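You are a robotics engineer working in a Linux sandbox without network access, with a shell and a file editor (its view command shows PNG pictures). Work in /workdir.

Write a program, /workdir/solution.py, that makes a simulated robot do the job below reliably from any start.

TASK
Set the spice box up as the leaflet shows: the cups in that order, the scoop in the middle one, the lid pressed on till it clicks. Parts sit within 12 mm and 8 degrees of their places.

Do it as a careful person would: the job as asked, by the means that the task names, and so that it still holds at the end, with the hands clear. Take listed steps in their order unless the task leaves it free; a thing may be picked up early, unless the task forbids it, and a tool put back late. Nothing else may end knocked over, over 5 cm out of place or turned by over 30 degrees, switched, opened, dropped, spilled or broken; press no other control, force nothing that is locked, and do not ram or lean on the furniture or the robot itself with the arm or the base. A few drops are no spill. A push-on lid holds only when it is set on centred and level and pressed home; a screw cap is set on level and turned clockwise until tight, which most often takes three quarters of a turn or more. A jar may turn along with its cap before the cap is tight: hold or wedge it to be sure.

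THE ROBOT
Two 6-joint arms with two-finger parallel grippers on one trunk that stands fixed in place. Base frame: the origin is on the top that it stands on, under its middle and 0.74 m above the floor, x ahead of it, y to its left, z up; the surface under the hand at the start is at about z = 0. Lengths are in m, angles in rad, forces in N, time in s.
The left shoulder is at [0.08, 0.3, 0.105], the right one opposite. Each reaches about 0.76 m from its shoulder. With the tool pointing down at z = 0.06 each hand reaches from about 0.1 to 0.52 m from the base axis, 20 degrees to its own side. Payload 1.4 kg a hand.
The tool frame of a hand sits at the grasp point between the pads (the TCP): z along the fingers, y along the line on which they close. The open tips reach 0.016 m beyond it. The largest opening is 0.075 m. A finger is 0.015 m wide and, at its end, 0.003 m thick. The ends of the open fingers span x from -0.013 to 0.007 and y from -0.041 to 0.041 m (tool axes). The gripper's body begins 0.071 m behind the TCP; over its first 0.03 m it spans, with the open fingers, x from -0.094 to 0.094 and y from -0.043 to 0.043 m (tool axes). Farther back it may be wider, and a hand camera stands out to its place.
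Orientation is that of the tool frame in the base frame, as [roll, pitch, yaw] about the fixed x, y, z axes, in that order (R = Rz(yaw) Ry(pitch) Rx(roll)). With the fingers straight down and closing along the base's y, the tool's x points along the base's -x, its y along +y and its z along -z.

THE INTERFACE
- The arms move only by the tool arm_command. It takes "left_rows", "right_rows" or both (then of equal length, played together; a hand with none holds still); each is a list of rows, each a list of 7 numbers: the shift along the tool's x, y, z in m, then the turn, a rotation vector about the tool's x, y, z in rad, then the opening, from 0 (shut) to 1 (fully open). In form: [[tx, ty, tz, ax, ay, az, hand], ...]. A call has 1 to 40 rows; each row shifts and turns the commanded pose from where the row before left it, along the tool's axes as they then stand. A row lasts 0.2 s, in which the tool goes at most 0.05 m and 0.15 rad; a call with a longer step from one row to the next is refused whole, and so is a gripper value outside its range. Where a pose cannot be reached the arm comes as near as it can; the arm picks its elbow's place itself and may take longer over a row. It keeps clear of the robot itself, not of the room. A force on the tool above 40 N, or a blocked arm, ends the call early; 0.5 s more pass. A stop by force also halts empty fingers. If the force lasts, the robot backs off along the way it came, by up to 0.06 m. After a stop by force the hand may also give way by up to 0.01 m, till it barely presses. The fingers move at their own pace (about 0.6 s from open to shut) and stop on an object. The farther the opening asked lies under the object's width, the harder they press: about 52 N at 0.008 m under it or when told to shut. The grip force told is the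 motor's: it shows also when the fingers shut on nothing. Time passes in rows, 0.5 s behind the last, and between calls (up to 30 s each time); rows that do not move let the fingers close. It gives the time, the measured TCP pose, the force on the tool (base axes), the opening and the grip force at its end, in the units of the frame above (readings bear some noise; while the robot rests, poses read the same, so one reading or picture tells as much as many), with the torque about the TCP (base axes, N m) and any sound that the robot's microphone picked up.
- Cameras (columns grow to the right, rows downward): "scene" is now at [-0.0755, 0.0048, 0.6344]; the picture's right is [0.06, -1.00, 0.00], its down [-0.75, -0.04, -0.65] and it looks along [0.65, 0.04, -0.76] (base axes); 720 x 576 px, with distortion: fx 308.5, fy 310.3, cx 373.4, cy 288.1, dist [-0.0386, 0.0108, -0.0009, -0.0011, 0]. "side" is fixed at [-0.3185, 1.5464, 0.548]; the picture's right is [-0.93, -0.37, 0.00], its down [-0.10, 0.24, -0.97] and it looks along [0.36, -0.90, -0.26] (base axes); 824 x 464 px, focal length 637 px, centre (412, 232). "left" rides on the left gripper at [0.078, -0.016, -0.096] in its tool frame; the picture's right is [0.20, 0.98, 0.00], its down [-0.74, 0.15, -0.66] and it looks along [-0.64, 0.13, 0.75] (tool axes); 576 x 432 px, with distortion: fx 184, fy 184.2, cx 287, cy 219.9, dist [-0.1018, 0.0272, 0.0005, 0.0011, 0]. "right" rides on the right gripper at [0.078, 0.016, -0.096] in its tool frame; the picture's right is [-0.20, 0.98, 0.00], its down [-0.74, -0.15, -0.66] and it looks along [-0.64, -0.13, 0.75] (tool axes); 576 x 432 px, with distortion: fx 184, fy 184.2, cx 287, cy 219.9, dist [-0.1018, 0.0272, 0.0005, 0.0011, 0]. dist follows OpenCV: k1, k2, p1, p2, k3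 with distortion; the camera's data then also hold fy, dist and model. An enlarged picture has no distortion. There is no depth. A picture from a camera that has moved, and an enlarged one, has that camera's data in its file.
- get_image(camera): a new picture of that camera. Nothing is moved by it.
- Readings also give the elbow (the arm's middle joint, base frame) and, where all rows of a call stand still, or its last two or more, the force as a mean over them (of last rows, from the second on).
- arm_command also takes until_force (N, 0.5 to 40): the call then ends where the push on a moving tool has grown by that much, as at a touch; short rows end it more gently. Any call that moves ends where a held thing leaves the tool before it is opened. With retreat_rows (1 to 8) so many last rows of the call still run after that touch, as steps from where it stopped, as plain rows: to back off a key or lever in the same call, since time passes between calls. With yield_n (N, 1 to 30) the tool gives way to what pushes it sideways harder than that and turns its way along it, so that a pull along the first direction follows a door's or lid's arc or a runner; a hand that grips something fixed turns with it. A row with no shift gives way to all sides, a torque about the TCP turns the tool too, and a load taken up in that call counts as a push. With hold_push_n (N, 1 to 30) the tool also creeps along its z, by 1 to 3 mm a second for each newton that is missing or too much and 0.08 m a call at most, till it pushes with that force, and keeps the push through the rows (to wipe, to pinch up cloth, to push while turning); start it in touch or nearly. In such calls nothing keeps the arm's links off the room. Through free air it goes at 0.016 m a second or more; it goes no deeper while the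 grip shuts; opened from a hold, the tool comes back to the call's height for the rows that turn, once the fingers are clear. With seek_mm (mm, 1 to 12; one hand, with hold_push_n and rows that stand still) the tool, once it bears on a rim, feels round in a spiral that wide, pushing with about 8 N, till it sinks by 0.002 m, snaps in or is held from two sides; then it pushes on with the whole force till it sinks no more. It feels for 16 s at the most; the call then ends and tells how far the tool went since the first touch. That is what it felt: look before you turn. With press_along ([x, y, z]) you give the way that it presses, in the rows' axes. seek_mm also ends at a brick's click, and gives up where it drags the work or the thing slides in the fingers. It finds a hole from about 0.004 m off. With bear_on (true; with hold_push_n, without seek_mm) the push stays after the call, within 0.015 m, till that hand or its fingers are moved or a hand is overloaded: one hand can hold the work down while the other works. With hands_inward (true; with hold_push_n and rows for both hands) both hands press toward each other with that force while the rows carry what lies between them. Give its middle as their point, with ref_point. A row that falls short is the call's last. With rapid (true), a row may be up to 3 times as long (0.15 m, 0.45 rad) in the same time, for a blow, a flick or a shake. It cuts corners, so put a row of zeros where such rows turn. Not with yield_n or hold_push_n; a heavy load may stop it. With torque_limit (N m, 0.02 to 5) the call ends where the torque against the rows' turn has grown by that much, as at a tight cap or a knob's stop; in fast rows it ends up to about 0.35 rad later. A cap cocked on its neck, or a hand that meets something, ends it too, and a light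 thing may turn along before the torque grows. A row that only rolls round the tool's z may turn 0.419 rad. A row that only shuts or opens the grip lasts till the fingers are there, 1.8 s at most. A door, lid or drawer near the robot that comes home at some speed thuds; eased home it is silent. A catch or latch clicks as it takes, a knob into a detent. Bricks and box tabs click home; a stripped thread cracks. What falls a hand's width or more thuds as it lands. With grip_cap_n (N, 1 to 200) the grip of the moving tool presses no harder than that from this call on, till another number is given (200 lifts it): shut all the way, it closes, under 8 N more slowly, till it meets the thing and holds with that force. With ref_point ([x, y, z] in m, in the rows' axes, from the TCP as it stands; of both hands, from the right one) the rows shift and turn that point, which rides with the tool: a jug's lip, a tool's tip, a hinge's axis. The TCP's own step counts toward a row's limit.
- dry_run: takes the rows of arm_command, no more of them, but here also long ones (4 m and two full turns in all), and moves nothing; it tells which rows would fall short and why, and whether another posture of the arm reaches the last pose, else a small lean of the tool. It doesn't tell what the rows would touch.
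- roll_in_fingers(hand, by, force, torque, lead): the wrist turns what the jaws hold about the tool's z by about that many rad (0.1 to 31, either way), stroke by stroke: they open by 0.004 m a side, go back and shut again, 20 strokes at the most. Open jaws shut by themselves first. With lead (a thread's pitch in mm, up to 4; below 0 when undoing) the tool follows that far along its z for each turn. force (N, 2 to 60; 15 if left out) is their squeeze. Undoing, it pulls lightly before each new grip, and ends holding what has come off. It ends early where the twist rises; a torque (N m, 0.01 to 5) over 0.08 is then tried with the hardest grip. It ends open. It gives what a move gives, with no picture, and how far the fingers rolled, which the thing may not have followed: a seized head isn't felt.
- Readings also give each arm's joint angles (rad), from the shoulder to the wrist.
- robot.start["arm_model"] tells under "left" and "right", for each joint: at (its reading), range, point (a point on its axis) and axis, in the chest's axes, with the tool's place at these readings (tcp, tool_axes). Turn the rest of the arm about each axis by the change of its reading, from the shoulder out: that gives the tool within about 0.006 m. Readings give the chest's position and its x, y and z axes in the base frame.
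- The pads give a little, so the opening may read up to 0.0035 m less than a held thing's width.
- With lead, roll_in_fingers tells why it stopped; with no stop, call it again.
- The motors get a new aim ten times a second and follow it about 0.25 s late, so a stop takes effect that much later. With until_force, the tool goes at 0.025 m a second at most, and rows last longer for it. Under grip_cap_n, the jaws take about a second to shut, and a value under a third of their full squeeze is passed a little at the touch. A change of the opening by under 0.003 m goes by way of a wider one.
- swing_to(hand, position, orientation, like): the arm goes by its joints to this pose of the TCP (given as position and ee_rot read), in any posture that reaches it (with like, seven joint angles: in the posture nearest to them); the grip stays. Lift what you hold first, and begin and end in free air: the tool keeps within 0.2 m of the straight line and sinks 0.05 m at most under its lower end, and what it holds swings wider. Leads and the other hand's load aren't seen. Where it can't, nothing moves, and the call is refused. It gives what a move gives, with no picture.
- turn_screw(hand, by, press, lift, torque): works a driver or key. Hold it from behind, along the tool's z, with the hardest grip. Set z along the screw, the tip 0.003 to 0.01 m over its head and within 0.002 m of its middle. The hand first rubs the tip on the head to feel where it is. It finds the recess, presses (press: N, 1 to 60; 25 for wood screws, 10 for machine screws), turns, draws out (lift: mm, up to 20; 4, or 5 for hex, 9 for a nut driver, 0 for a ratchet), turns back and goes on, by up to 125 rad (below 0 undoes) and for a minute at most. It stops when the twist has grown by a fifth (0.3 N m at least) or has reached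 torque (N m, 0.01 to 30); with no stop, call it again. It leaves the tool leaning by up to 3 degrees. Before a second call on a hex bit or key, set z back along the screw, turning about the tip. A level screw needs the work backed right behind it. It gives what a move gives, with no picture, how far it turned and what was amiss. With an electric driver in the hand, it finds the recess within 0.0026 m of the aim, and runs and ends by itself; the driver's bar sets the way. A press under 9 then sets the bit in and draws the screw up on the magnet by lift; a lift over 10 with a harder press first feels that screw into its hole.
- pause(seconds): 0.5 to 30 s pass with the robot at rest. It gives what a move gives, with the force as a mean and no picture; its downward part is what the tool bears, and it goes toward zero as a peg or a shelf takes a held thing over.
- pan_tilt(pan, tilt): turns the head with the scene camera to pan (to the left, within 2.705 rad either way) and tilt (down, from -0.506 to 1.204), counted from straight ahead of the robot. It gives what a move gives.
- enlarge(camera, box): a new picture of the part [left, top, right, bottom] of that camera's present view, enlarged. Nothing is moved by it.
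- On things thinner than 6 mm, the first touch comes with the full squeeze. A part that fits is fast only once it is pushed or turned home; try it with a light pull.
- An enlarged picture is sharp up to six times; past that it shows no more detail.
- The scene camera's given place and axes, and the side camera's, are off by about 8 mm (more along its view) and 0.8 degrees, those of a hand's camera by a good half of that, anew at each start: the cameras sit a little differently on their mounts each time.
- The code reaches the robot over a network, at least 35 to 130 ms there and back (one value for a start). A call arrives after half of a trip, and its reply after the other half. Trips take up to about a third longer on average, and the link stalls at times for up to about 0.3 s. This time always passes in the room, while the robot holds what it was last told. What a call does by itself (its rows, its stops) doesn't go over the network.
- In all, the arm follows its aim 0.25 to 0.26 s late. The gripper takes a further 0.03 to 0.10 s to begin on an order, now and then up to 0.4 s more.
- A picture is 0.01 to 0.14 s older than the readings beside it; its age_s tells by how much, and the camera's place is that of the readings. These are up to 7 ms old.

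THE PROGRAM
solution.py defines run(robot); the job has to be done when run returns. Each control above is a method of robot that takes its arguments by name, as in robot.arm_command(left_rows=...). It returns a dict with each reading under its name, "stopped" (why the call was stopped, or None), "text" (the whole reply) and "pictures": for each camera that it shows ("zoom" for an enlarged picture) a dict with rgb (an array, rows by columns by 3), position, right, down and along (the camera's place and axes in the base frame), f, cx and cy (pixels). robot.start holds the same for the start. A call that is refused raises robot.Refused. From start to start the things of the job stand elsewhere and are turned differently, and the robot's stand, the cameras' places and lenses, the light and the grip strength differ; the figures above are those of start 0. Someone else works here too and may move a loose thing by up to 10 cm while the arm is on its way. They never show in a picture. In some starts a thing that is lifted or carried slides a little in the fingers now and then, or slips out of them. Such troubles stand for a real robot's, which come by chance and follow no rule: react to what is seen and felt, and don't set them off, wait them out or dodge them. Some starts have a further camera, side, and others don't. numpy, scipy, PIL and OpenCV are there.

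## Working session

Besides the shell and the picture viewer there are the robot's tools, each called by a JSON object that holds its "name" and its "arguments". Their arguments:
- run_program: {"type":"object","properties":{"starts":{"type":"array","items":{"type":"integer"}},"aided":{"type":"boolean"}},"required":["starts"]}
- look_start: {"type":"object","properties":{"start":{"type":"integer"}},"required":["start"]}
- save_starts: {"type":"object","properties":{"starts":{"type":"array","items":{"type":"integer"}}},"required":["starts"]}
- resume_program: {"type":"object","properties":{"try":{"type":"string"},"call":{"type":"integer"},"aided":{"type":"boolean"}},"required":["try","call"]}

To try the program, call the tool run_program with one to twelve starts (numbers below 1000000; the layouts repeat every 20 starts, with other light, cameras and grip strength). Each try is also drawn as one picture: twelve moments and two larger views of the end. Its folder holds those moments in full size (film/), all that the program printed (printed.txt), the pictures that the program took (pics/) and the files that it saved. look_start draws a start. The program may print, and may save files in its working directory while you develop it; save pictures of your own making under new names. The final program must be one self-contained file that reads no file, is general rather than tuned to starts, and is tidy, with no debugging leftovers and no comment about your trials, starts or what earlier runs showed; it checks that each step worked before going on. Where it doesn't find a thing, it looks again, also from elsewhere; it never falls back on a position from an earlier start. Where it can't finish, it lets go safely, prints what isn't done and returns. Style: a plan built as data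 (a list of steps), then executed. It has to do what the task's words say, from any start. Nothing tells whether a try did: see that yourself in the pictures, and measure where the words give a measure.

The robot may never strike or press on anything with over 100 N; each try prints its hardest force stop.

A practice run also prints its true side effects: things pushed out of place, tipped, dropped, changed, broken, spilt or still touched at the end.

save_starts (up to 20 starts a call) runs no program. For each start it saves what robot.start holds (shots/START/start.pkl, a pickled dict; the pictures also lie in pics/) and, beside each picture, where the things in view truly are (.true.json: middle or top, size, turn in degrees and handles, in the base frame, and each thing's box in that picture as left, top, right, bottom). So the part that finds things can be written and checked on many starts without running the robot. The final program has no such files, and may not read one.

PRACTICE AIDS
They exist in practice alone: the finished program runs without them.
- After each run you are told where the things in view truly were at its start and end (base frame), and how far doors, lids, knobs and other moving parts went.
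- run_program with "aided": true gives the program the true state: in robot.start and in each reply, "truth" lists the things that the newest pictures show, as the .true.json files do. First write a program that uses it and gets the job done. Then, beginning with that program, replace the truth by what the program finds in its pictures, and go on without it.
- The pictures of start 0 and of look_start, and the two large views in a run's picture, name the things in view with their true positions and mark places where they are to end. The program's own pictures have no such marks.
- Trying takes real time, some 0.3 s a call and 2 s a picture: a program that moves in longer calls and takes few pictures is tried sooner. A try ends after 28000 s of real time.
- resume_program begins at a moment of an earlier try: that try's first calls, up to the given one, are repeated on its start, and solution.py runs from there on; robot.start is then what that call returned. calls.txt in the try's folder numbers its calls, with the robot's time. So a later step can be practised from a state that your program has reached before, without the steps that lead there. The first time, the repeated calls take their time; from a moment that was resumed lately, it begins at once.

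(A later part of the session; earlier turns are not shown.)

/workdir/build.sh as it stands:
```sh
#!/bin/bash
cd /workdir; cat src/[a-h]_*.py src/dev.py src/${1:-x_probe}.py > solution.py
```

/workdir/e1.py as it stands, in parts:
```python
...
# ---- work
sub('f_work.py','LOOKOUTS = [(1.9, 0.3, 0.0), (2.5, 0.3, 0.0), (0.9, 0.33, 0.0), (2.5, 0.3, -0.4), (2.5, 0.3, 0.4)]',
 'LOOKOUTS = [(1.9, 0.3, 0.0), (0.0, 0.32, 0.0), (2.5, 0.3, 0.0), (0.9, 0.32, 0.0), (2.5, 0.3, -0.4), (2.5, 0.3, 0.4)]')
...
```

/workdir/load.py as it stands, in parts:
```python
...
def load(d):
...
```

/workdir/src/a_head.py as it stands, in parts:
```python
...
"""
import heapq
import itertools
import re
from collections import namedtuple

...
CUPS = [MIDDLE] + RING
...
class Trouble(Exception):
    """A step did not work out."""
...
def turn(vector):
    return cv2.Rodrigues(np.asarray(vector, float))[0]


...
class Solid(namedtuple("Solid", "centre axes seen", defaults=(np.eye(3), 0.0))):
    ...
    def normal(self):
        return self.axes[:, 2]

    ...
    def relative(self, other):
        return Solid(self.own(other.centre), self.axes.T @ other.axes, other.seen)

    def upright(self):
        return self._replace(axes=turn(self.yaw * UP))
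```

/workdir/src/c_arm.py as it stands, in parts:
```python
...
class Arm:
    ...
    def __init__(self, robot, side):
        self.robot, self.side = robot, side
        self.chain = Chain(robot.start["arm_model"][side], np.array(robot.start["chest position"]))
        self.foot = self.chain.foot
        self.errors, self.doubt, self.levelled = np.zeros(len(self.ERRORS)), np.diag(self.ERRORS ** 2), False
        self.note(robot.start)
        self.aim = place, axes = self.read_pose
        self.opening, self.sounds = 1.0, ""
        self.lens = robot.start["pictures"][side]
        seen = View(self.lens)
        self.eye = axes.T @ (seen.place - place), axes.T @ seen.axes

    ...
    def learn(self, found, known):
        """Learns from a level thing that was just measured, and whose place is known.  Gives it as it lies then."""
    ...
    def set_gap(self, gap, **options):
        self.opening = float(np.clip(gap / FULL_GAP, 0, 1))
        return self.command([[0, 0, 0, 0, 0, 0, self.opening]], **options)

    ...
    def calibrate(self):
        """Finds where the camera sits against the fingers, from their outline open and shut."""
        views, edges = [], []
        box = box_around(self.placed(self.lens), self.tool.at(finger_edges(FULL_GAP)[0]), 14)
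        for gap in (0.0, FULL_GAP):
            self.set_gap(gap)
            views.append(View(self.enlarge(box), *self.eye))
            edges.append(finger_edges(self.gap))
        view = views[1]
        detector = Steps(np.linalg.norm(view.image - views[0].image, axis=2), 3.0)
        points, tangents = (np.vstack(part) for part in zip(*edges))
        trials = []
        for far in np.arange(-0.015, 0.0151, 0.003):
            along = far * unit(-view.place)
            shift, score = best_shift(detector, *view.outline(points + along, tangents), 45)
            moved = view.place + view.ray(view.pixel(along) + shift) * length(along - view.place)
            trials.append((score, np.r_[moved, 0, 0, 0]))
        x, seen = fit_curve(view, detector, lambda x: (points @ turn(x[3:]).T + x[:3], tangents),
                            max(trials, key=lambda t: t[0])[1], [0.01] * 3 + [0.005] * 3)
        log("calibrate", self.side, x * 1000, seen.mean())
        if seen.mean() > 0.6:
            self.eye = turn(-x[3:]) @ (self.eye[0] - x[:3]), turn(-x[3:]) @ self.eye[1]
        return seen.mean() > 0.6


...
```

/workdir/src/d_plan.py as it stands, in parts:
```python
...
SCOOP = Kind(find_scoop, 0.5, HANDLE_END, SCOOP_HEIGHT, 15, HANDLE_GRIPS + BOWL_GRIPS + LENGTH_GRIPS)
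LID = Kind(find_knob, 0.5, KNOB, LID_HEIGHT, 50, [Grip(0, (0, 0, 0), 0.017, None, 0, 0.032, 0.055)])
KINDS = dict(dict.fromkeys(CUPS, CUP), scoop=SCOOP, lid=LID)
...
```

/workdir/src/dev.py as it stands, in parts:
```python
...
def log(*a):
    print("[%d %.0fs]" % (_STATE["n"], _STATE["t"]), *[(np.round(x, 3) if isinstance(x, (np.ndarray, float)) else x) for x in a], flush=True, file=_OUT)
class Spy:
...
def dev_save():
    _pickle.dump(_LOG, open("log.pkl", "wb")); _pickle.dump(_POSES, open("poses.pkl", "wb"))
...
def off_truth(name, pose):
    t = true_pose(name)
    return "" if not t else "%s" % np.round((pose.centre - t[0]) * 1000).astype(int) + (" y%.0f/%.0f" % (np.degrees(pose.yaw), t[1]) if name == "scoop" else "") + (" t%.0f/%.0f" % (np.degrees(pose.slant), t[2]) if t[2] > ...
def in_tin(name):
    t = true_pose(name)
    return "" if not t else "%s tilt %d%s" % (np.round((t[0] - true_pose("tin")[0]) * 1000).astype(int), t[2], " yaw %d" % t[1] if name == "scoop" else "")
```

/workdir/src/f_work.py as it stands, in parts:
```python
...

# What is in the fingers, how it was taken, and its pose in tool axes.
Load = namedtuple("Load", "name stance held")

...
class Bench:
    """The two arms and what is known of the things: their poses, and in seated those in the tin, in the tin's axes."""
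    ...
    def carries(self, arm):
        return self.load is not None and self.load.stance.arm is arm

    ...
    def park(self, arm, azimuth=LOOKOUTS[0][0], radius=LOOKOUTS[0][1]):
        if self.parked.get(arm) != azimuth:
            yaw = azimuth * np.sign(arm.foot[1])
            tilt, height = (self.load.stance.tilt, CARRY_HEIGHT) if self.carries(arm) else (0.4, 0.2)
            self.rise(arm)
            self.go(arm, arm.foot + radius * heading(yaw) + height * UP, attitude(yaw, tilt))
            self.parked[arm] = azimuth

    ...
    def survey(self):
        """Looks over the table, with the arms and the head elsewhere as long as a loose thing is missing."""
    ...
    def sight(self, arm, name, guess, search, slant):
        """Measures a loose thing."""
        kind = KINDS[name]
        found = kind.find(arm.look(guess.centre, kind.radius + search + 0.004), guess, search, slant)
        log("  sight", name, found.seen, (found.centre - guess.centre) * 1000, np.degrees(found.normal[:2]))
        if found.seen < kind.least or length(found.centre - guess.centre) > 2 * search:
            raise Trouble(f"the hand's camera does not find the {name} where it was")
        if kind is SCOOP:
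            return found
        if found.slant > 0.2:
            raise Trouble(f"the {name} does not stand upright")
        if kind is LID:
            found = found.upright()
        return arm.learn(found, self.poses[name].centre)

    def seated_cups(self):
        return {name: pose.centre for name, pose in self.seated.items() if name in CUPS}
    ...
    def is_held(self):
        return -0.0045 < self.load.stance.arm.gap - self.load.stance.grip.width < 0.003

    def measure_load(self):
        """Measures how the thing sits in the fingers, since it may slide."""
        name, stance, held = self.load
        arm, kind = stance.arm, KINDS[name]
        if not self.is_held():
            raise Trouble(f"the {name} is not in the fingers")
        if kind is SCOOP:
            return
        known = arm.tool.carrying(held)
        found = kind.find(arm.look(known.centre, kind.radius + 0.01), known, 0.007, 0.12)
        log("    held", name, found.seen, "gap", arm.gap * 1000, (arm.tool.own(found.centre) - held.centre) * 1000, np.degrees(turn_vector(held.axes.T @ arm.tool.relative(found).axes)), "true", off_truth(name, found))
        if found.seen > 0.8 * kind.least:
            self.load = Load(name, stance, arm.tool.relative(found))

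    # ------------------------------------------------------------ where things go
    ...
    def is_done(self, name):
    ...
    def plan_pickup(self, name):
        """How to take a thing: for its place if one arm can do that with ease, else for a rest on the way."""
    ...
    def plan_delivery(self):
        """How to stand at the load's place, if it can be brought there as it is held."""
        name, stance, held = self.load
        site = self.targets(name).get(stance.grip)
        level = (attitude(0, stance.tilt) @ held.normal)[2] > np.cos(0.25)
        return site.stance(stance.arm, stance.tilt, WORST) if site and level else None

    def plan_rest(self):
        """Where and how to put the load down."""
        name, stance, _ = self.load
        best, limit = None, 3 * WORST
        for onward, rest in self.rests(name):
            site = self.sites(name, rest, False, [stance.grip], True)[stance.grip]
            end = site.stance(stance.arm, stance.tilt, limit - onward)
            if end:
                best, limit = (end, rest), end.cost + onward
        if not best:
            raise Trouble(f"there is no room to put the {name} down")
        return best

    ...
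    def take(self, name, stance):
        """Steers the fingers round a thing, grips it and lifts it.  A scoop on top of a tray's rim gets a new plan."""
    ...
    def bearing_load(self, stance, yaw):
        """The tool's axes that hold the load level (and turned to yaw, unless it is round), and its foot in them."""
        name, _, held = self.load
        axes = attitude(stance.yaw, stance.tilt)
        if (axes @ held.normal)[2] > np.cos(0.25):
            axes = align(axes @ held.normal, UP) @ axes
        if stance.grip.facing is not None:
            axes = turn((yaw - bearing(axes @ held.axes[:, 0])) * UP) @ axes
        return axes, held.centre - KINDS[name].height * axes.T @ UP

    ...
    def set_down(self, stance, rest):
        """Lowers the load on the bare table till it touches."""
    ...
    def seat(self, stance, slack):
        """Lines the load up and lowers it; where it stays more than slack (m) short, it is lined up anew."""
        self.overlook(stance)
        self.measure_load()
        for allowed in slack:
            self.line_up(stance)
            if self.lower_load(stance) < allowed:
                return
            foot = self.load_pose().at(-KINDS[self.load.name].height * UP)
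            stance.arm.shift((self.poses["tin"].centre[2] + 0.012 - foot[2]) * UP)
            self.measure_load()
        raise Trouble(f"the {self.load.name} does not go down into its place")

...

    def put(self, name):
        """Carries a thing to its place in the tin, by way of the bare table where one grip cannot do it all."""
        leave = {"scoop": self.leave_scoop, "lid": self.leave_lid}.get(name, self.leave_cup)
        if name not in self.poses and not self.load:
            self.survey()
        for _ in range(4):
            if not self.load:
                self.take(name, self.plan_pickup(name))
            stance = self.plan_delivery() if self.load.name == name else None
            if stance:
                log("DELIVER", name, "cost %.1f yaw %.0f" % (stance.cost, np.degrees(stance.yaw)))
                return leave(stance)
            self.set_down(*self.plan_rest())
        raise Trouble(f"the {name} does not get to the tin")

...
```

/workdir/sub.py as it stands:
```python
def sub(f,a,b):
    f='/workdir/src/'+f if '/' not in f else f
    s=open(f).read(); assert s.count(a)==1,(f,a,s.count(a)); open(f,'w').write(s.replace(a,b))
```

View /workdir/m.png

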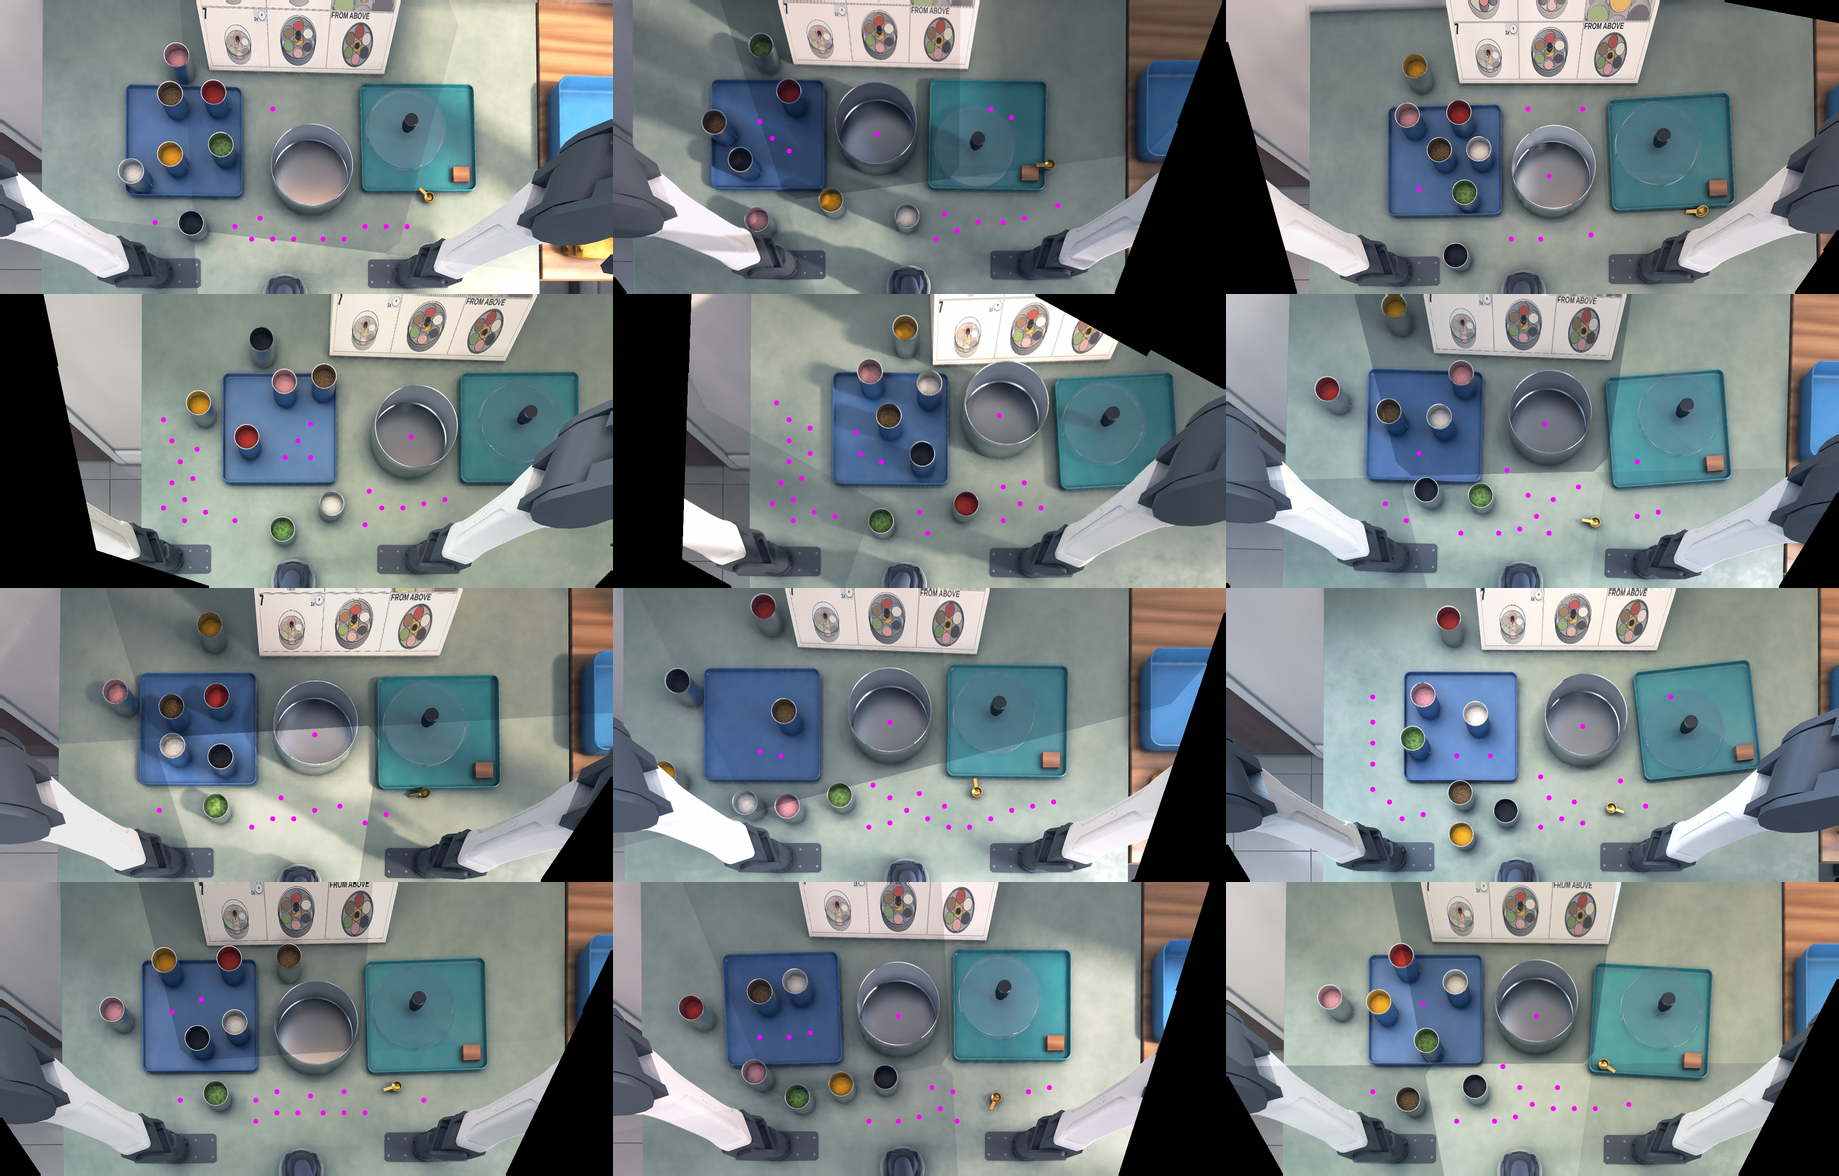

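```bash
cd /workdir && cat > src/g_run.py <<'E'

# ---------------------------------------------------------------- the plan

Step = namedtuple("Step", "thing leave words")

PLAN = [Step(name, Bench.leave_cup, f"put the {name} cup in its place") for name in CUPS] + [
    Step("scoop", Bench.leave_scoop, "lay the scoop in the middle cup"),
    Step("lid", Bench.leave_lid, "press the lid on till it clicks")]
TRIES = 6


def open_steps(bench):
    return [] if bench.clicked else [step for step in PLAN if not bench.is_done(step.thing)]


def execute(bench):
    """Takes the first open step again and again; after a trouble it looks at everything anew."""
    setbacks, settled = Counter(), False
    while open_steps(bench) and max(setbacks.values(), default=0) < TRIES:
        step = open_steps(bench)[0]
        try:
            if settled:
                bench.put(step.thing, step.leave)
            else:
                bench.take_bearings()
            settled = True
        except (Trouble, bench.robot.Refused) as trouble:
            print(f"Trouble at '{step.words}': {trouble}.")
            log("TROUBLE", trouble)
            setbacks[step] += 1
            settled = False


def run(robot):
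    bench = Bench(robot)
    execute(bench)
    for last in (bench.free_hands, *(functools.partial(bench.park, arm) for arm in bench.arms)):
        try:
            last()
        except (Trouble, robot.Refused) as trouble:
            print(f"Trouble while clearing the hands: {trouble}.")
    missing = [step.words for step in open_steps(bench)]
    print("Not done: " + "; ".join(missing) + "." if missing else "The spice box is set up.")
E
cat > src/x_probe.py <<'E'
_run = run
def run(robot):
    robot = Spy(robot)
    try:
        _run(robot)
        robot.get_image(camera="scene")
        log("END", *["%s %s" % (n[:4], in_tin(n)) for n in KINDS])
    finally:
        dev_save()
E
cat > e3.py <<'E'
from sub import sub
sub('a_head.py','import heapq\n','import functools\nimport heapq\n')
sub('a_head.py','from collections import namedtuple','from collections import Counter, namedtuple')
sub('f_work.py','''# What is in the fingers, how it was taken, and its pose in tool axes.
Load = namedtuple("Load", "name stance held")''','''# What is in the fingers, how it was taken, its pose in tool axes, and whether it would not go into its place so.
Load = namedtuple("Load", "name stance held awkward", defaults=(False,))''')
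sub('f_work.py','''        name, stance, held = self.load
        arm, kind = stance.arm, KINDS[name]
        if not self.is_held():
            raise Trouble(f"the {name} is not in the fingers")
        if kind is SCOOP:
            return
''','''        name, stance, held, _ = self.load
        arm, kind = stance.arm, KINDS[name]
        if not self.is_held():
            raise Trouble(f"the {name} is not in the fingers")
''')
sub('f_work.py','''        if found.seen > 0.8 * kind.least:
            self.load = Load(name, stance, arm.tool.relative(found))
''','''        if found.seen > (0.6 if kind is SCOOP else 0.4):
            self.load = self.load._replace(held=arm.tool.relative(found))
''')
sub('f_work.py','''        name, stance, held = self.load
        site = self.targets''','''        name, stance, held, awkward = self.load
        site = self.targets''')
sub('f_work.py','if site and level else None','if site and level and not awkward else None')
sub('f_work.py','''        name, stance, _ = self.load
        best, limit''','''        name, stance = self.load[:2]
        best, limit''')
sub('f_work.py','''        name, _, held = self.load
        axes = attitude''','''        name, held = self.load.name, self.load.held
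        axes = attitude''')
sub('f_work.py','''        raise Trouble(f"the {self.load.name} does not go down into its place")''','''        self.load = self.load._replace(awkward=True)
        raise Trouble(f"the {self.load.name} does not go down into its place")''')
sub('f_work.py','''        log("  sight", name, found.seen, (found.centre - guess.centre) * 1000, np.degrees(found.normal[:2]))''',
'''        log("  sight", name, found.seen, (found.centre - guess.centre) * 1000, np.degrees(found.normal[:2]), "z %.1f" % (1000 * found.centre[2]), "true", off_truth(name, found))''')
sub('f_work.py','''        if kind is LID:
            found = found.upright()
        return arm.learn(found, self.poses[name].centre)
''','''        if kind is LID:
            found = found.upright()
        on_top = found.centre[2] - self.poses[name].centre[2] > 0.025
        return found if on_top else arm.learn(found, self.poses[name].centre)
''')
s=open('/workdir/src/f_work.py').read()
i=s.index('    def put(self, name):')
s=s[:i]+'''    def put(self, name, leave):
        """Carries a thing to its place in the tin, by way of a rest where one grip cannot do it all."""
        if name not in self.poses and not self.load:
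            self.survey()
        for _ in range(4):
            if not self.load:
                self.take(name, self.plan_pickup(name))
            stance = self.plan_delivery() if self.load.name == name else None
            if stance:
                log("DELIVER", name, "cost %.1f yaw %.0f" % (stance.cost, np.degrees(stance.yaw)))
                leave(self, stance)
                break
            self.set_down(*self.plan_rest())
        if not self.is_done(name):
            raise Trouble(f"the {name} is not in its place")

    def take_bearings(self):
        """Frees the hands, unless one holds a thing well, and looks at everything anew."""
        if self.load and not self.is_held():
            self.seated.pop(self.load.name, None)
            self.load = None
        for arm in self.arms:
            if not self.carries(arm) and arm not in self.parked:
                arm.set_gap(arm.gap + 0.006)
        for arm in self.arms:
            if not arm.calibrated and not arm.calibrate():
                self.park(arm, 0.3)
                arm.calibrate()
        self.survey()

    def free_hands(self):
        """Puts down what is still held."""
        if self.load and self.is_held():
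            self.set_down(*self.plan_rest())
'''
open('/workdir/src/f_work.py','w').write(s)
sub('c_arm.py','''        self.opening, self.sounds = 1.0, ""''','''        self.opening, self.sounds, self.calibrated = 1.0, "", False''')
sub('c_arm.py','''        if seen.mean() > 0.6:
            self.eye = turn(-x[3:]) @ (self.eye[0] - x[:3]), turn(-x[3:]) @ self.eye[1]
        return seen.mean() > 0.6''','''        self.calibrated = seen.mean() > 0.6
        if self.calibrated:
            self.eye = turn(-x[3:]) @ (self.eye[0] - x[:3]), turn(-x[3:]) @ self.eye[1]
        return self.calibrated''')
E
python3 e3.py && ./build.sh && python3 -c "import solution" && rm -f log.txt; grep -h calibrate runs/01[458]*/log.txt | awk '{print $NF}' | sort | head -3
```

```text
0.779
0.885
0.894
```

```bash
cd /workdir && python3 - <<'E'
from sub import sub
sub('f_work.py','if not arm.calibrated and not arm.calibrate():','if not (arm.calibrated or self.carries(arm) or arm.calibrate()):')
E
./build.sh
```

```text
(no output)
```

{"name": "run_program", "arguments": {"starts": [1,7,18,10,13,11], "aided": true}}

```text
start 1: the program ran to its end; ended at 836 s after 580 calls; force stops 0; side effects: none; picture: runs/022_start1/film.png
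truly, at the start (base frame, m): round spice tin middle [0.292, -0.061, 0.025], turned -97.0 degrees; turmeric cup middle [0.312, 0.252, 0.025], turned 2.0 degrees; red chilli cup middle [0.452, 0.157, 0.025], turned 139.0 degrees; coconut cup middle [0.273, 0.336, 0.025], turned 21.0 degrees; mustard seed cup middle [0.162, 0.208, 0.021], turned -69.0 degrees; pink salt cup middle [0.537, 0.24, 0.021], turned -91.0 degrees; cardamom cup middle [0.335, 0.141, 0.025], turned 132.0 degrees; cumin cup middle [0.446, 0.252, 0.025], turned 64.0 degrees; spice scoop middle [0.249, -0.338, 0.008], turned 52.0 degrees; spice tin lid middle [0.406, -0.292, 0.023], turned -89.0 degrees; teal tray middle [0.388, -0.322, 0.006], turned -89.0 degrees; blue tray middle [0.369, 0.235, 0.006], turned -90.0 degrees; leaflet middle [0.64, -0.031, 0.133], turned -90.0 degrees; sev box middle [0.326, 0.342, -0.293], turned -87.0 degrees; pickle jar middle [0.429, 0.438, -0.28], turned -82.0 degrees
truly, at the end (base frame, m): round spice tin middle [0.291, -0.062, 0.025], turned -96.0 degrees; turmeric cup middle [0.291, -0.062, 0.025], turned -51.0 degrees; red chilli cup middle [0.352, -0.067, 0.025], turned 158.0 degrees; coconut cup middle [0.318, -0.116, 0.025], turned -18.0 degrees; mustard seed cup middle [0.259, -0.111, 0.025], turned -81.0 degrees; pink salt cup middle [0.232, -0.06, 0.025], turned -66.0 degrees; cardamom cup middle [0.264, -0.008, 0.025], turned 72.0 degrees; cumin cup middle [0.322, -0.014, 0.025], turned 114.0 degrees; spice scoop middle [0.291, -0.063, 0.039], turned -92.0 degrees; spice tin lid middle [0.291, -0.062, 0.06], turned -47.0 degrees; folded yellow t-shirt middle [0.183, -0.759, 0.03], turned -89.0 degrees; folded yellow t-shirt middle [0.187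, -0.755, 0.01], turned -91.0 degrees
Trouble at 'put the pink salt cup in its place': the left arm was stopped as it rose: stopped in row 8 (left hand): the held thing left the tool; the commanded pose is now the measured one.
Trouble at 'put the pink salt cup in its place': the fingers met something beside the pink salt.
Trouble at 'put the pink salt cup in its place': the fingers met something beside the pink salt.
Trouble at 'press the lid on till it clicks': the right arm was stopped as it rose: stopped in row 9 (right hand): the held thing left the tool; the commanded pose is now the measured one.
Trouble at 'press the lid on till it clicks': the right arm was stopped as it rose: stopped in row 9 (right hand): the held thing left the tool; the commanded pose is now the measured one.
The spice box is set up.

start 7: the program ran to its end; ended at 565 s after 570 calls; force stops 0; side effects: none; picture: runs/022_start7/film.png
truly, at the start (base frame, m): round spice tin middle [0.367, 0.073, 0.025], turned -95.0 degrees; turmeric cup middle [0.197, 0.176, 0.021], turned 115.0 degrees; red chilli cup middle [0.44, 0.27, 0.025], turned -176.0 degrees; coconut cup middle [0.162, 0.003, 0.021], turned -47.0 degrees; mustard seed cup middle [0.286, 0.379, 0.025], turned -90.0 degrees; pink salt cup middle [0.153, 0.344, 0.021], turned 13.0 degrees; cardamom cup middle [0.547, 0.335, 0.021], turned 153.0 degrees; cumin cup middle [0.37, 0.438, 0.025], turned 15.0 degrees; spice scoop middle [0.29, -0.321, 0.018], turned 93.0 degrees; spice tin lid middle [0.34, -0.159, 0.023], turned -94.0 degrees; blue tray middle [0.369, 0.335, 0.006], turned -90.0 degrees; teal tray middle [0.369, -0.19, 0.006], turned -91.0 degrees; leaflet middle [0.633, 0.064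, 0.133], turned -91.0 degrees; blue basket middle [0.414, -0.688, 0.018], turned 0.0 degrees; folded yellow t-shirt middle [0.187, -0.655, 0.01], turned -91.0 degrees; folded yellow t-shirt middle [0.183, -0.659, 0.03], turned -89.0 degrees
truly, at the end (base frame, m): round spice tin middle [0.366, 0.073, 0.025], turned -95.0 degrees; turmeric cup middle [0.366, 0.073, 0.025], turned 96.0 degrees; red chilli cup middle [0.424, 0.075, 0.025], turned -167.0 degrees; coconut cup middle [0.397, 0.023, 0.025], turned -46.0 degrees; mustard seed cup middle [0.338, 0.021, 0.025], turned -80.0 degrees; pink salt cup middle [0.306, 0.072, 0.025], turned -77.0 degrees; cardamom cup middle [0.334, 0.125, 0.025], turned 74.0 degrees; cumin cup middle [0.393, 0.126, 0.025], turned 55.0 degrees; spice scoop middle [0.367, 0.074, 0.039], turned -88.0 degrees; spice tin lid middle [0.366, 0.073, 0.06], turned -74.0 degrees; folded yellow t-shirt middle [0.183, -0.659, 0.03], turned -89.0 degrees; folded yellow t-shirt middle [0.187, -0.655, 0.01], turned -91.0 degrees
The spice box is set up.

start 18: the program ran to its end; ended at 1578 s after 1054 calls; force stops 0; side effects: none; picture: runs/022_start18/film.png
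truly, at the start (base frame, m): round spice tin middle [0.274, -0.068, 0.025], turned -173.0 degrees; turmeric cup middle [0.513, 0.242, 0.021], turned -42.0 degrees; red chilli cup middle [0.402, 0.141, 0.025], turned -90.0 degrees; coconut cup middle [0.319, 0.097, 0.025], turned -90.0 degrees; mustard seed cup middle [0.084, 0.15, 0.021], turned -48.0 degrees; pink salt cup middle [0.398, 0.257, 0.025], turned 101.0 degrees; cardamom cup middle [0.223, 0.129, 0.025], turned -2.0 degrees; cumin cup middle [0.319, 0.185, 0.025], turned -90.0 degrees; spice scoop middle [0.192, -0.401, 0.007], turned 83.0 degrees; spice tin lid middle [0.346, -0.311, 0.023], turned -88.0 degrees; teal tray middle [0.329, -0.342, 0.006], turned -88.0 degrees; blue tray middle [0.319, 0.185, 0.006], turned -90.0 degrees; leaflet middle [0.597, -0.062, 0.133], turned -92.0 degrees
truly, at the end (base frame, m): round spice tin middle [0.274, -0.068, 0.025], turned -173.0 degrees; turmeric cup middle [0.273, -0.068, 0.025], turned -93.0 degrees; red chilli cup middle [0.334, -0.071, 0.025], turned -63.0 degrees; coconut cup middle [0.3, -0.119, 0.025], turned -120.0 degrees; mustard seed cup middle [0.244, -0.117, 0.025], turned -107.0 degrees; pink salt cup middle [0.213, -0.067, 0.025], turned 81.0 degrees; cardamom cup middle [0.242, -0.015, 0.025], turned -26.0 degrees; cumin cup middle [0.303, -0.02, 0.025], turned -180.0 degrees; spice scoop middle [0.19, -0.402, 0.009], turned 83.0 degrees; spice tin lid middle [0.342, -0.312, 0.023], turned -89.0 degrees; folded yellow t-shirt middle [0.132, -0.81, 0.03], turned -89.0 degrees; folded yellow t-shirt middle [0.136, -0.806, 0.01], turned -92.0 degrees
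Trouble at 'lay the scoop in the middle cup': the scoop is not in the fingers.
Trouble at 'lay the scoop in the middle cup': the scoop is nowhere to be seen.
Trouble at 'lay the scoop in the middle cup': the scoop is nowhere to be seen.
Trouble at 'lay the scoop in the middle cup': the hand's camera does not find the scoop where it was.
Trouble at 'lay the scoop in the middle cup': the hand's camera does not find the scoop where it was.
Trouble at 'lay the scoop in the middle cup': the hand's camera does not find the scoop where it was.
Not done: lay the scoop in the middle cup; press the lid on till it clicks.

start 10: the program ran to its end; ended at 267 s after 88 calls; force stops 0; side effects: none; picture: runs/022_start10/film.png
truly, at the start (base frame, m): round spice tin middle [0.397, -0.224, 0.025], turned -93.0 degrees; turmeric cup middle [0.567, 0.0, 0.021], turned -93.0 degrees; red chilli cup middle [0.179, -0.137, 0.021], turned 65.0 degrees; coconut cup middle [0.442, -0.054, 0.025], turned 116.0 degrees; mustard seed cup middle [0.286, -0.039, 0.025], turned -99.0 degrees; pink salt cup middle [0.466, 0.077, 0.025], turned -90.0 degrees; cardamom cup middle [0.139, 0.052, 0.021], turned -54.0 degrees; cumin cup middle [0.369, 0.035, 0.025], turned -90.0 degrees; spice scoop middle [0.251, -0.606, 0.011], turned 165.0 degrees; spice tin lid middle [0.384, -0.464, 0.023], turned -86.0 degrees; leaflet middle [0.629, -0.269, 0.133], turned -88.0 degrees; teal tray middle [0.368, -0.495, 0.006], turned -86.0 degrees; blue tray middle [0.369, 0.035, 0.006], turned -90.0 degrees
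truly, at the end (base frame, m): round spice tin middle [0.397, -0.224, 0.025], turned -93.0 degrees; turmeric cup middle [0.614, -0.022, 0.021], turned -93.0 degrees; red chilli cup middle [0.179, -0.137, 0.021], turned 65.0 degrees; coconut cup middle [0.442, -0.054, 0.025], turned 116.0 degrees; mustard seed cup middle [0.286, -0.039, 0.025], turned -99.0 degrees; pink salt cup middle [0.466, 0.077, 0.025], turned -90.0 degrees; cardamom cup middle [0.139, 0.052, 0.021], turned -54.0 degrees; cumin cup middle [0.369, 0.035, 0.025], turned -90.0 degrees; spice scoop middle [0.251, -0.606, 0.011], turned 165.0 degrees; spice tin lid middle [0.384, -0.464, 0.023], turned -86.0 degrees
Trouble at 'put the turmeric cup in its place': the hand's camera does not find the turmeric where it was.
Trouble at 'put the turmeric cup in its place': no grip takes the turmeric on its way.
Trouble at 'put the turmeric cup in its place': no grip takes the turmeric on its way.
Trouble at 'put the turmeric cup in its place': no grip takes the turmeric on its way.
Trouble at 'put the turmeric cup in its place': no grip takes the turmeric on its way.
Trouble at 'put the turmeric cup in its place': no grip takes the turmeric on its way.
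Not done: put the turmeric cup in its place; put the chilli cup in its place; put the coconut cup in its place; put the mustard cup in its place; put the pink salt cup in its place; put the cardamom cup in its place; put the cumin cup in its place; lay the scoop in the middle cup; press the lid on till it clicks.

start 13: the program ran to its end; ended at 1379 s after 812 calls; force stops 3, the hardest at 54 N; side effects: none; picture: runs/022_start13/film.png
truly, at the start (base frame, m): round spice tin middle [0.317, -0.184, 0.025], turned -90.0 degrees; turmeric cup middle [0.304, 0.26, 0.021], turned -6.0 degrees; red chilli cup middle [0.402, 0.041, 0.025], turned -90.0 degrees; coconut cup middle [0.141, 0.07, 0.021], turned 5.0 degrees; mustard seed cup middle [0.236, 0.129, 0.025], turned -90.0 degrees; pink salt cup middle [0.034, 0.133, 0.021], turned -35.0 degrees; cardamom cup middle [0.159, -0.018, 0.021], turned 15.0 degrees; cumin cup middle [0.52, 0.092, 0.021], turned -61.0 degrees; spice scoop middle [0.265, -0.566, 0.01], turned 47.0 degrees; spice tin lid middle [0.302, -0.419, 0.023], turned -81.0 degrees; leaflet middle [0.578, -0.227, 0.133], turned -92.0 degrees; teal tray middle [0.289, -0.451, 0.006], turned -81.0 degrees; blue tray middle [0.319, 0.085, 0.006], turned -90.0 degrees
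truly, at the end (base frame, m): round spice tin middle [0.319, -0.185, 0.025], turned -90.0 degrees; turmeric cup middle [0.317, -0.183, 0.025], turned -55.0 degrees; red chilli cup middle [0.377, -0.182, 0.025], turned -130.0 degrees; coconut cup middle [0.353, -0.234, 0.025], turned 14.0 degrees; mustard seed cup middle [0.293, -0.238, 0.025], turned -120.0 degrees; pink salt cup middle [0.258, -0.188, 0.025], turned 143.0 degrees; cardamom cup middle [0.286, -0.134, 0.025], turned 5.0 degrees; cumin cup middle [0.344, -0.131, 0.025], turned -77.0 degrees; spice scoop middle [0.318, -0.182, 0.039], turned -86.0 degrees; spice tin lid middle [0.319, -0.185, 0.06], turned -31.0 degrees; teal tray middle [0.289, -0.451, 0.006], turned -81.0 degrees; folded yellow t-shirt middle [0.133, -0.909, 0.03], turned -89.0 degrees; folded yellow t-shirt middle [0.137, -0.905, 0.01], turned -91.0 degrees
Trouble at 'lay the scoop in the middle cup': the scoop is nowhere to be seen.
Trouble at 'lay the scoop in the middle cup': the fingers met something over the scoop.
Trouble at 'lay the scoop in the middle cup': the right arm was stopped on its way: stopped in row 38 (right hand): the force on the tool passed its limit at 42 N (the readings are from after the stop); the commanded pose is now the measured one.
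Trouble at 'lay the scoop in the middle cup': the fingers met something over the scoop.
The spice box is set up.

start 11: the program ran to its end; ended at 676 s after 298 calls; force stops 0; side effects: none; picture: runs/022_start11/film.png
truly, at the start (base frame, m): round spice tin middle [0.259, -0.077, 0.025], turned -170.0 degrees; turmeric cup middle [0.27, 0.177, 0.025], turned 143.0 degrees; red chilli cup middle [0.465, -0.021, 0.021], turned -145.0 degrees; coconut cup middle [0.615, 0.254, 0.021], turned -17.0 degrees; mustard seed cup middle [0.204, 0.089, 0.021], turned 176.0 degrees; pink salt cup middle [0.452, 0.229, 0.025], turned -90.0 degrees; cardamom cup middle [0.356, 0.369, 0.021], turned 66.0 degrees; cumin cup middle [0.368, 0.212, 0.025], turned 29.0 degrees; spice scoop middle [0.326, -0.565, 0.006], turned -91.0 degrees; spice tin lid middle [0.387, -0.32, 0.023], turned -90.0 degrees; teal tray middle [0.369, -0.35, 0.006], turned -90.0 degrees; blue tray middle [0.369, 0.185, 0.006], turned -90.0 degrees; leaflet middle [0.628, -0.082, 0.133], turned -90.0 degrees; tea masala tin middle [0.429, 0.292, -0.281], turned -96.0 degrees; pickle jar middle [0.429, 0.388, -0.28], turned -82.0 degrees; sev box middle [0.326, 0.292, -0.293], turned -87.0 degrees
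truly, at the end (base frame, m): round spice tin middle [0.258, -0.078, 0.025], turned -170.0 degrees; turmeric cup middle [0.258, -0.077, 0.025], turned 114.0 degrees; red chilli cup middle [0.315, -0.08, 0.025], turned -166.0 degrees; coconut cup middle [0.284, -0.129, 0.025], turned -105.0 degrees; mustard seed cup middle [0.227, -0.129, 0.025], turned 136.0 degrees; pink salt cup middle [0.198, -0.077, 0.025], turned -109.0 degrees; cardamom cup middle [0.228, -0.025, 0.025], turned -21.0 degrees; cumin cup middle [0.288, -0.025, 0.025], turned -70.0 degrees; spice scoop middle [0.259, -0.078, 0.039], turned -90.0 degrees; spice tin lid middle [0.258, -0.078, 0.06], turned -40.0 degrees; folded yellow t-shirt middle [0.183, -0.809, 0.03], turned -89.0 degrees; folded yellow t-shirt middle [0.187, -0.805, 0.01], turned -91.0 degrees
The spice box is set up.
```

```bash
cd /workdir; for s in 1 18 10 13; do echo == $s; grep -E "TROUBLE|STOPPED|SOUND|TAKE|REST|END" runs/022_start$s/log.txt | sed 's/Grip(cost=//; s/np.float64//g; s/point=//; s/depth=//' | cut -c1-170; done
```

```text
== 1
[24 19s] TAKE turmeric left cost 0.0 tilt 20 yaw -10 0, (0, 0, 0), 0.012, facing=None, slide=0.004, width=0.055, opening=0.072)
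[51 70s] TAKE chilli left cost 0.3 tilt 20 yaw -20 0, (0, 0, 0), 0.012, facing=None, slide=0.004, width=0.055, opening=0.072)
[89 128s] TAKE coconut left cost 0.5 tilt 20 yaw -30 0, (0, 0, 0), 0.012, facing=None, slide=0.004, width=0.055, opening=0.072)
[134 184s] TAKE mustard left cost 3.7 tilt 25 yaw -130 0, (0, 0, 0), 0.012, facing=None, slide=0.004, width=0.055, opening=0.072)
[159 229s] TAKE pink salt left cost 0.3 tilt 25 yaw -10 0, (0, 0, 0), 0.012, facing=None, slide=0.004, width=0.055, opening=0.072)
[168 249s] STOPPED stopped in row 8 (left hand): the held thing left the tool; the commanded pose is now the measured one
[168 249s] TROUBLE the left arm was stopped as it rose: stopped in row 8 (left hand): the held thing left the tool; the commanded pose is now the measured one
[182 258s] TAKE pink salt left cost 1.4 tilt 25 yaw -10 0.6, (0, 0, 0), 0.012, facing=None, slide=0, width=0.055, opening=0.072)
[190 284s] STOPPED stopped in row 2 (left hand): the force on the tool changed by as much as was asked; the commanded pose now lies on the row's line, as far along as the
[190 284s] TROUBLE the fingers met something beside the pink salt
[206 294s] TAKE pink salt left cost 2.7 tilt 25 yaw -10 2, (0, 0, 0), 0.012, facing=None, slide=0.002, width=0.055, opening=0.061)
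[218 324s] STOPPED stopped in row 3 (left hand): the force on the tool changed by as much as was asked; the commanded pose now lies on the row's line, as far along as the
[219 326s] STOPPED stopped in row 2 (left hand): the force on the tool changed by as much as was asked; the commanded pose now lies on the row's line, as far along as the
[220 327s] STOPPED stopped in row 2 (left hand): the force on the tool changed by as much as was asked; the commanded pose now lies on the row's line, as far along as the
[220 327s] TROUBLE the fingers met something beside the pink salt
[234 338s] TAKE pink salt left cost 2.8 tilt 25 yaw -10 1.6, (0, 0, 0), 0.012, facing=None, slide=-0.004, width=0.055, opening=0.072)
[242 364s] STOPPED stopped in row 4 (left hand): the force on the tool changed by as much as was asked; the commanded pose now lies on the row's line, as far along as the
[243 365s] STOPPED stopped in row 3 (left hand): the force on the tool changed by as much as was asked; the commanded pose now lies on the row's line, as far along as the
[244 366s] STOPPED stopped in row 2 (left hand): the force on the tool changed by as much as was asked; the commanded pose now lies on the row's line, as far along as the
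[265 397s] TAKE cardamom left cost 0.1 tilt 14 yaw -30 0, (0, 0, 0), 0.012, facing=None, slide=0.004, width=0.055, opening=0.072)
[288 435s] TAKE cumin left cost 4.6 tilt 8 yaw 0 0, (0, 0, 0), 0.012, facing=None, slide=0.004, width=0.055, opening=0.072)
[454 497s] TAKE scoop right cost 14.2 tilt -8 yaw 7 1.4, (0, 0, 0), 0.006, facing=(-0.7853981633974483), slide=-0.004, width=0.024, opening=0.032)
[466 594s] REST scoop [0.18 0.08 0.01] 30.0 -15.0
[470 630s] STOPPED stopped in row 4 (right hand): the force on the tool changed by as much as was asked; the commanded pose now lies on the row's line, as far along as th
[471 631s] STOPPED stopped in row 2 (right hand): the force on the tool changed by as much as was asked; the commanded pose now lies on the row's line, as far along as th
[475 645s] TAKE scoop left cost 0.8 tilt 20 yaw 30 0, (0.02, 0, 0), 0.006, facing=0, slide=0, width=0.0075, opening=0.016)
[504 707s] TAKE lid right cost 0.0 tilt 20 yaw 10 0, (0, 0, 0), 0.017, facing=None, slide=0, width=0.032, opening=0.055)
[514 737s] STOPPED stopped in row 9 (right hand): the held thing left the tool; the commanded pose is now the measured one
[514 737s] TROUBLE the right arm was stopped as it rose: stopped in row 9 (right hand): the held thing left the tool; the commanded pose is now the measured one
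[526 745s] TAKE lid right cost 4.0 tilt 20 yaw 10 0, (0, 0, 0), 0.017, facing=None, slide=0, width=0.032, opening=0.055)
[535 766s] STOPPED stopped in row 9 (right hand): the held thing left the tool; the commanded pose is now the measured one
[535 766s] TROUBLE the right arm was stopped as it rose: stopped in row 9 (right hand): the held thing left the tool; the commanded pose is now the measured one
[548 773s] TAKE lid right cost 8.0 tilt 20 yaw 10 0, (0, 0, 0), 0.017, facing=None, slide=0, width=0.032, opening=0.055)
[573 819s] SOUND heard snap
[580 836s] END turm [ 0  0 -4] tilt 0 chil [61 -5 -4] tilt 0 coco [ 27 -54  -4] tilt 0 must [-32 -49  -4] tilt 0 pink [-59   2  -4] tilt 0 card [-27  54  -4] tilt 0 cumi 
== 18
[23 19s] TAKE turmeric left cost 0.0 tilt 20 yaw -10 0, (0, 0, 0), 0.012, facing=None, slide=0.004, width=0.055, opening=0.072)
[53 74s] TAKE chilli left cost 0.3 tilt 20 yaw -30 0, (0, 0, 0), 0.012, facing=None, slide=0.004, width=0.055, opening=0.072)
[79 111s] TAKE coconut left cost 0.2 tilt 20 yaw -40 0, (0, 0, 0), 0.012, facing=None, slide=0.004, width=0.055, opening=0.072)
[127 158s] TAKE mustard right cost 0.8 tilt 25 yaw 100 0, (0, 0, 0), 0.012, facing=None, slide=0.004, width=0.055, opening=0.072)
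[153 209s] TAKE pink salt left cost 0.3 tilt 14 yaw -10 0, (0, 0, 0), 0.012, facing=None, slide=0.004, width=0.055, opening=0.072)
[181 270s] TAKE cardamom left cost 0.2 tilt 20 yaw -50 0, (0, 0, 0), 0.012, facing=None, slide=0.004, width=0.055, opening=0.072)
[207 311s] TAKE cumin left cost 4.1 tilt 25 yaw -30 1.6, (0, 0, 0), 0.012, facing=None, slide=-0.004, width=0.055, opening=0.072)
[325 380s] TAKE scoop right cost 12.7 tilt 25 yaw 263 1.4, (0, 0, 0), 0.006, facing=(3.141592653589793), slide=-0.004, width=0.024, opening=0.032)
[334 453s] TROUBLE the scoop is not in the fingers
[536 730s] TROUBLE the scoop is nowhere to be seen
[736 1003s] TROUBLE the scoop is nowhere to be seen
[870 1193s] TAKE scoop right cost 6.2 tilt 20 yaw -76 1, (0, 0, 0), 0.006, facing=(-0.7853981633974483), slide=0, width=0.024, opening=0.032)
[875 1247s] TROUBLE the hand's camera does not find the scoop where it was
[908 1283s] TAKE scoop right cost 4.7 tilt 25 yaw -78 0, (0.02, 0, 0), 0.006, facing=0, slide=0, width=0.0075, opening=0.016)
[913 1336s] TROUBLE the hand's camera does not find the scoop where it was
[1046 1516s] TAKE scoop right cost 4.8 tilt 25 yaw -88 0, (0.02, 0, 0), 0.006, facing=0, slide=0, width=0.0075, opening=0.016)
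[1051 1570s] TROUBLE the hand's camera does not find the scoop where it was
[1054 1578s] END turm [-1  0 -4] tilt 0 chil [60 -3 -4] tilt 0 coco [ 26 -51  -4] tilt 0 must [-30 -49  -4] tilt 0 pink [-61   1  -4] tilt 0 card [-32  53  -4] tilt 0 cum
== 10
[23 19s] TAKE turmeric left cost 14.3 tilt 35 yaw -30 0, (0, 0, 0), 0.012, facing=None, slide=0.004, width=0.055, opening=0.072)
[31 75s] TROUBLE the hand's camera does not find the turmeric where it was
[46 89s] TROUBLE no grip takes the turmeric on its way
[56 89s] TROUBLE no grip takes the turmeric on its way
[67 89s] TROUBLE no grip takes the turmeric on its way
[77 89s] TROUBLE no grip takes the turmeric on its way
[87 89s] TROUBLE no grip takes the turmeric on its way
[88 89s] END turm [217 202  -8] tilt 0 chil [-218   87   -8] tilt 0 coco [ 45 170  -4] tilt 0 must [-111  185   -4] tilt 0 pink [ 69 301  -4] tilt 0 card [-258  276   -8]
== 13
[23 19s] TAKE turmeric left cost 1.9 tilt 30 yaw -10 0.6, (0, 0, 0), 0.012, facing=None, slide=0, width=0.055, opening=0.072)
[50 94s] TAKE chilli right cost 0.1 tilt 20 yaw 40 0, (0, 0, 0), 0.012, facing=None, slide=0.004, width=0.055, opening=0.072)
[82 163s] TAKE coconut right cost 0.8 tilt 14 yaw 80 0, (0, 0, 0), 0.012, facing=None, slide=0.004, width=0.055, opening=0.072)
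[122 226s] TAKE mustard right cost 0.1 tilt 20 yaw 70 0, (0, 0, 0), 0.012, facing=None, slide=0.004, width=0.055, opening=0.072)
[155 278s] TAKE pink salt right cost 0.9 tilt 14 yaw 160 0, (0, 0, 0), 0.012, facing=None, slide=0.004, width=0.055, opening=0.072)
[183 339s] TAKE cardamom left cost 0.5 tilt 20 yaw -70 0, (0, 0, 0), 0.012, facing=None, slide=0.004, width=0.055, opening=0.072)
[207 378s] TAKE cumin left cost 4.7 tilt 25 yaw -20 0, (0, 0, 0), 0.012, facing=None, slide=0.004, width=0.055, opening=0.072)
[216 422s] REST cumin [0.33 0.07 0.04] 0.0 -40.0
[220 450s] STOPPED stopped in row 4 (left hand): the force on the tool changed by as much as was asked; the commanded pose now lies on the row's line, as far along as the
[221 451s] STOPPED stopped in row 4 (left hand): the force on the tool changed by as much as was asked; the commanded pose now lies on the row's line, as far along as the
[222 452s] STOPPED stopped in row 2 (left hand): the force on the tool changed by as much as was asked; the commanded pose now lies on the row's line, as far along as the
[224 456s] TAKE cumin right cost 0.6 tilt 14 yaw 50 0, (0, 0, 0), 0.012, facing=None, slide=0.004, width=0.055, opening=0.072)
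[346 627s] TROUBLE the scoop is nowhere to be seen
[413 718s] TAKE scoop right cost 6.5 tilt 20 yaw 282 1, (0, 0, 0), 0.006, facing=(2.356194490192345), slide=0, width=0.024, opening=0.032)
[417 765s] STOPPED stopped in row 4 (right hand): the force on the tool passed its limit at 40 N (the readings are from after the stop); the commanded pose is now the mea
[417 765s] TROUBLE the fingers met something over the scoop
[507 842s] TAKE scoop right cost 12.3 tilt 35 yaw 279 1, (0, 0, 0), 0.006, facing=(2.356194490192345), slide=0, width=0.024, opening=0.032)
[508 884s] STOPPED stopped in row 38 (right hand): the force on the tool passed its limit at 42 N (the readings are from after the stop); the commanded pose is now the me
[508 884s] TROUBLE the right arm was stopped on its way: stopped in row 38 (right hand): the force on the tool passed its limit at 42 N (the readings are from after the s
[693 1059s] TAKE scoop right cost 6.4 tilt 20 yaw 14 1, (0, 0, 0), 0.006, facing=(0.7853981633974483), slide=0, width=0.024, opening=0.032)
[696 1111s] STOPPED stopped in row 7 (right hand): the force on the tool passed its limit at 54 N (the readings are from after the stop); the commanded pose is now the me
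[696 1111s] TROUBLE the fingers met something over the scoop
[746 1162s] TAKE scoop right cost 7.0 tilt 20 yaw -10 1, (0, 0, 0), 0.006, facing=(0.7853981633974483), slide=0, width=0.024, opening=0.032)
[755 1222s] REST scoop [0.33 0.08 0.01] -60.0 -15.0
[760 1269s] STOPPED stopped in row 4 (right hand): the force on the tool changed by as much as was asked; the commanded pose now lies on the row's line, as far along as t
[761 1270s] STOPPED stopped in row 2 (right hand): the force on the tool changed by as much as was asked; the commanded pose now lies on the row's line, as far along as t
[763 1274s] TAKE scoop right cost 0.9 tilt 20 yaw 120 0, (0.02, 0, 0), 0.006, facing=3.141592653589793, slide=0, width=0.0075, opening=0.016)
[785 1322s] TAKE lid right cost 0.0 tilt 20 yaw -30 0, (0, 0, 0), 0.017, facing=None, slide=0, width=0.032, opening=0.055)
[804 1359s] SOUND heard snap
[812 1379s] END turm [-2  2 -4] tilt 0 chil [58  3 -4] tilt 0 coco [ 34 -49  -4] tilt 0 must [-26 -53  -4] tilt 0 pink [-61  -3  -4] tilt 0 card [-33  51  -4] tilt 0 cumi
```

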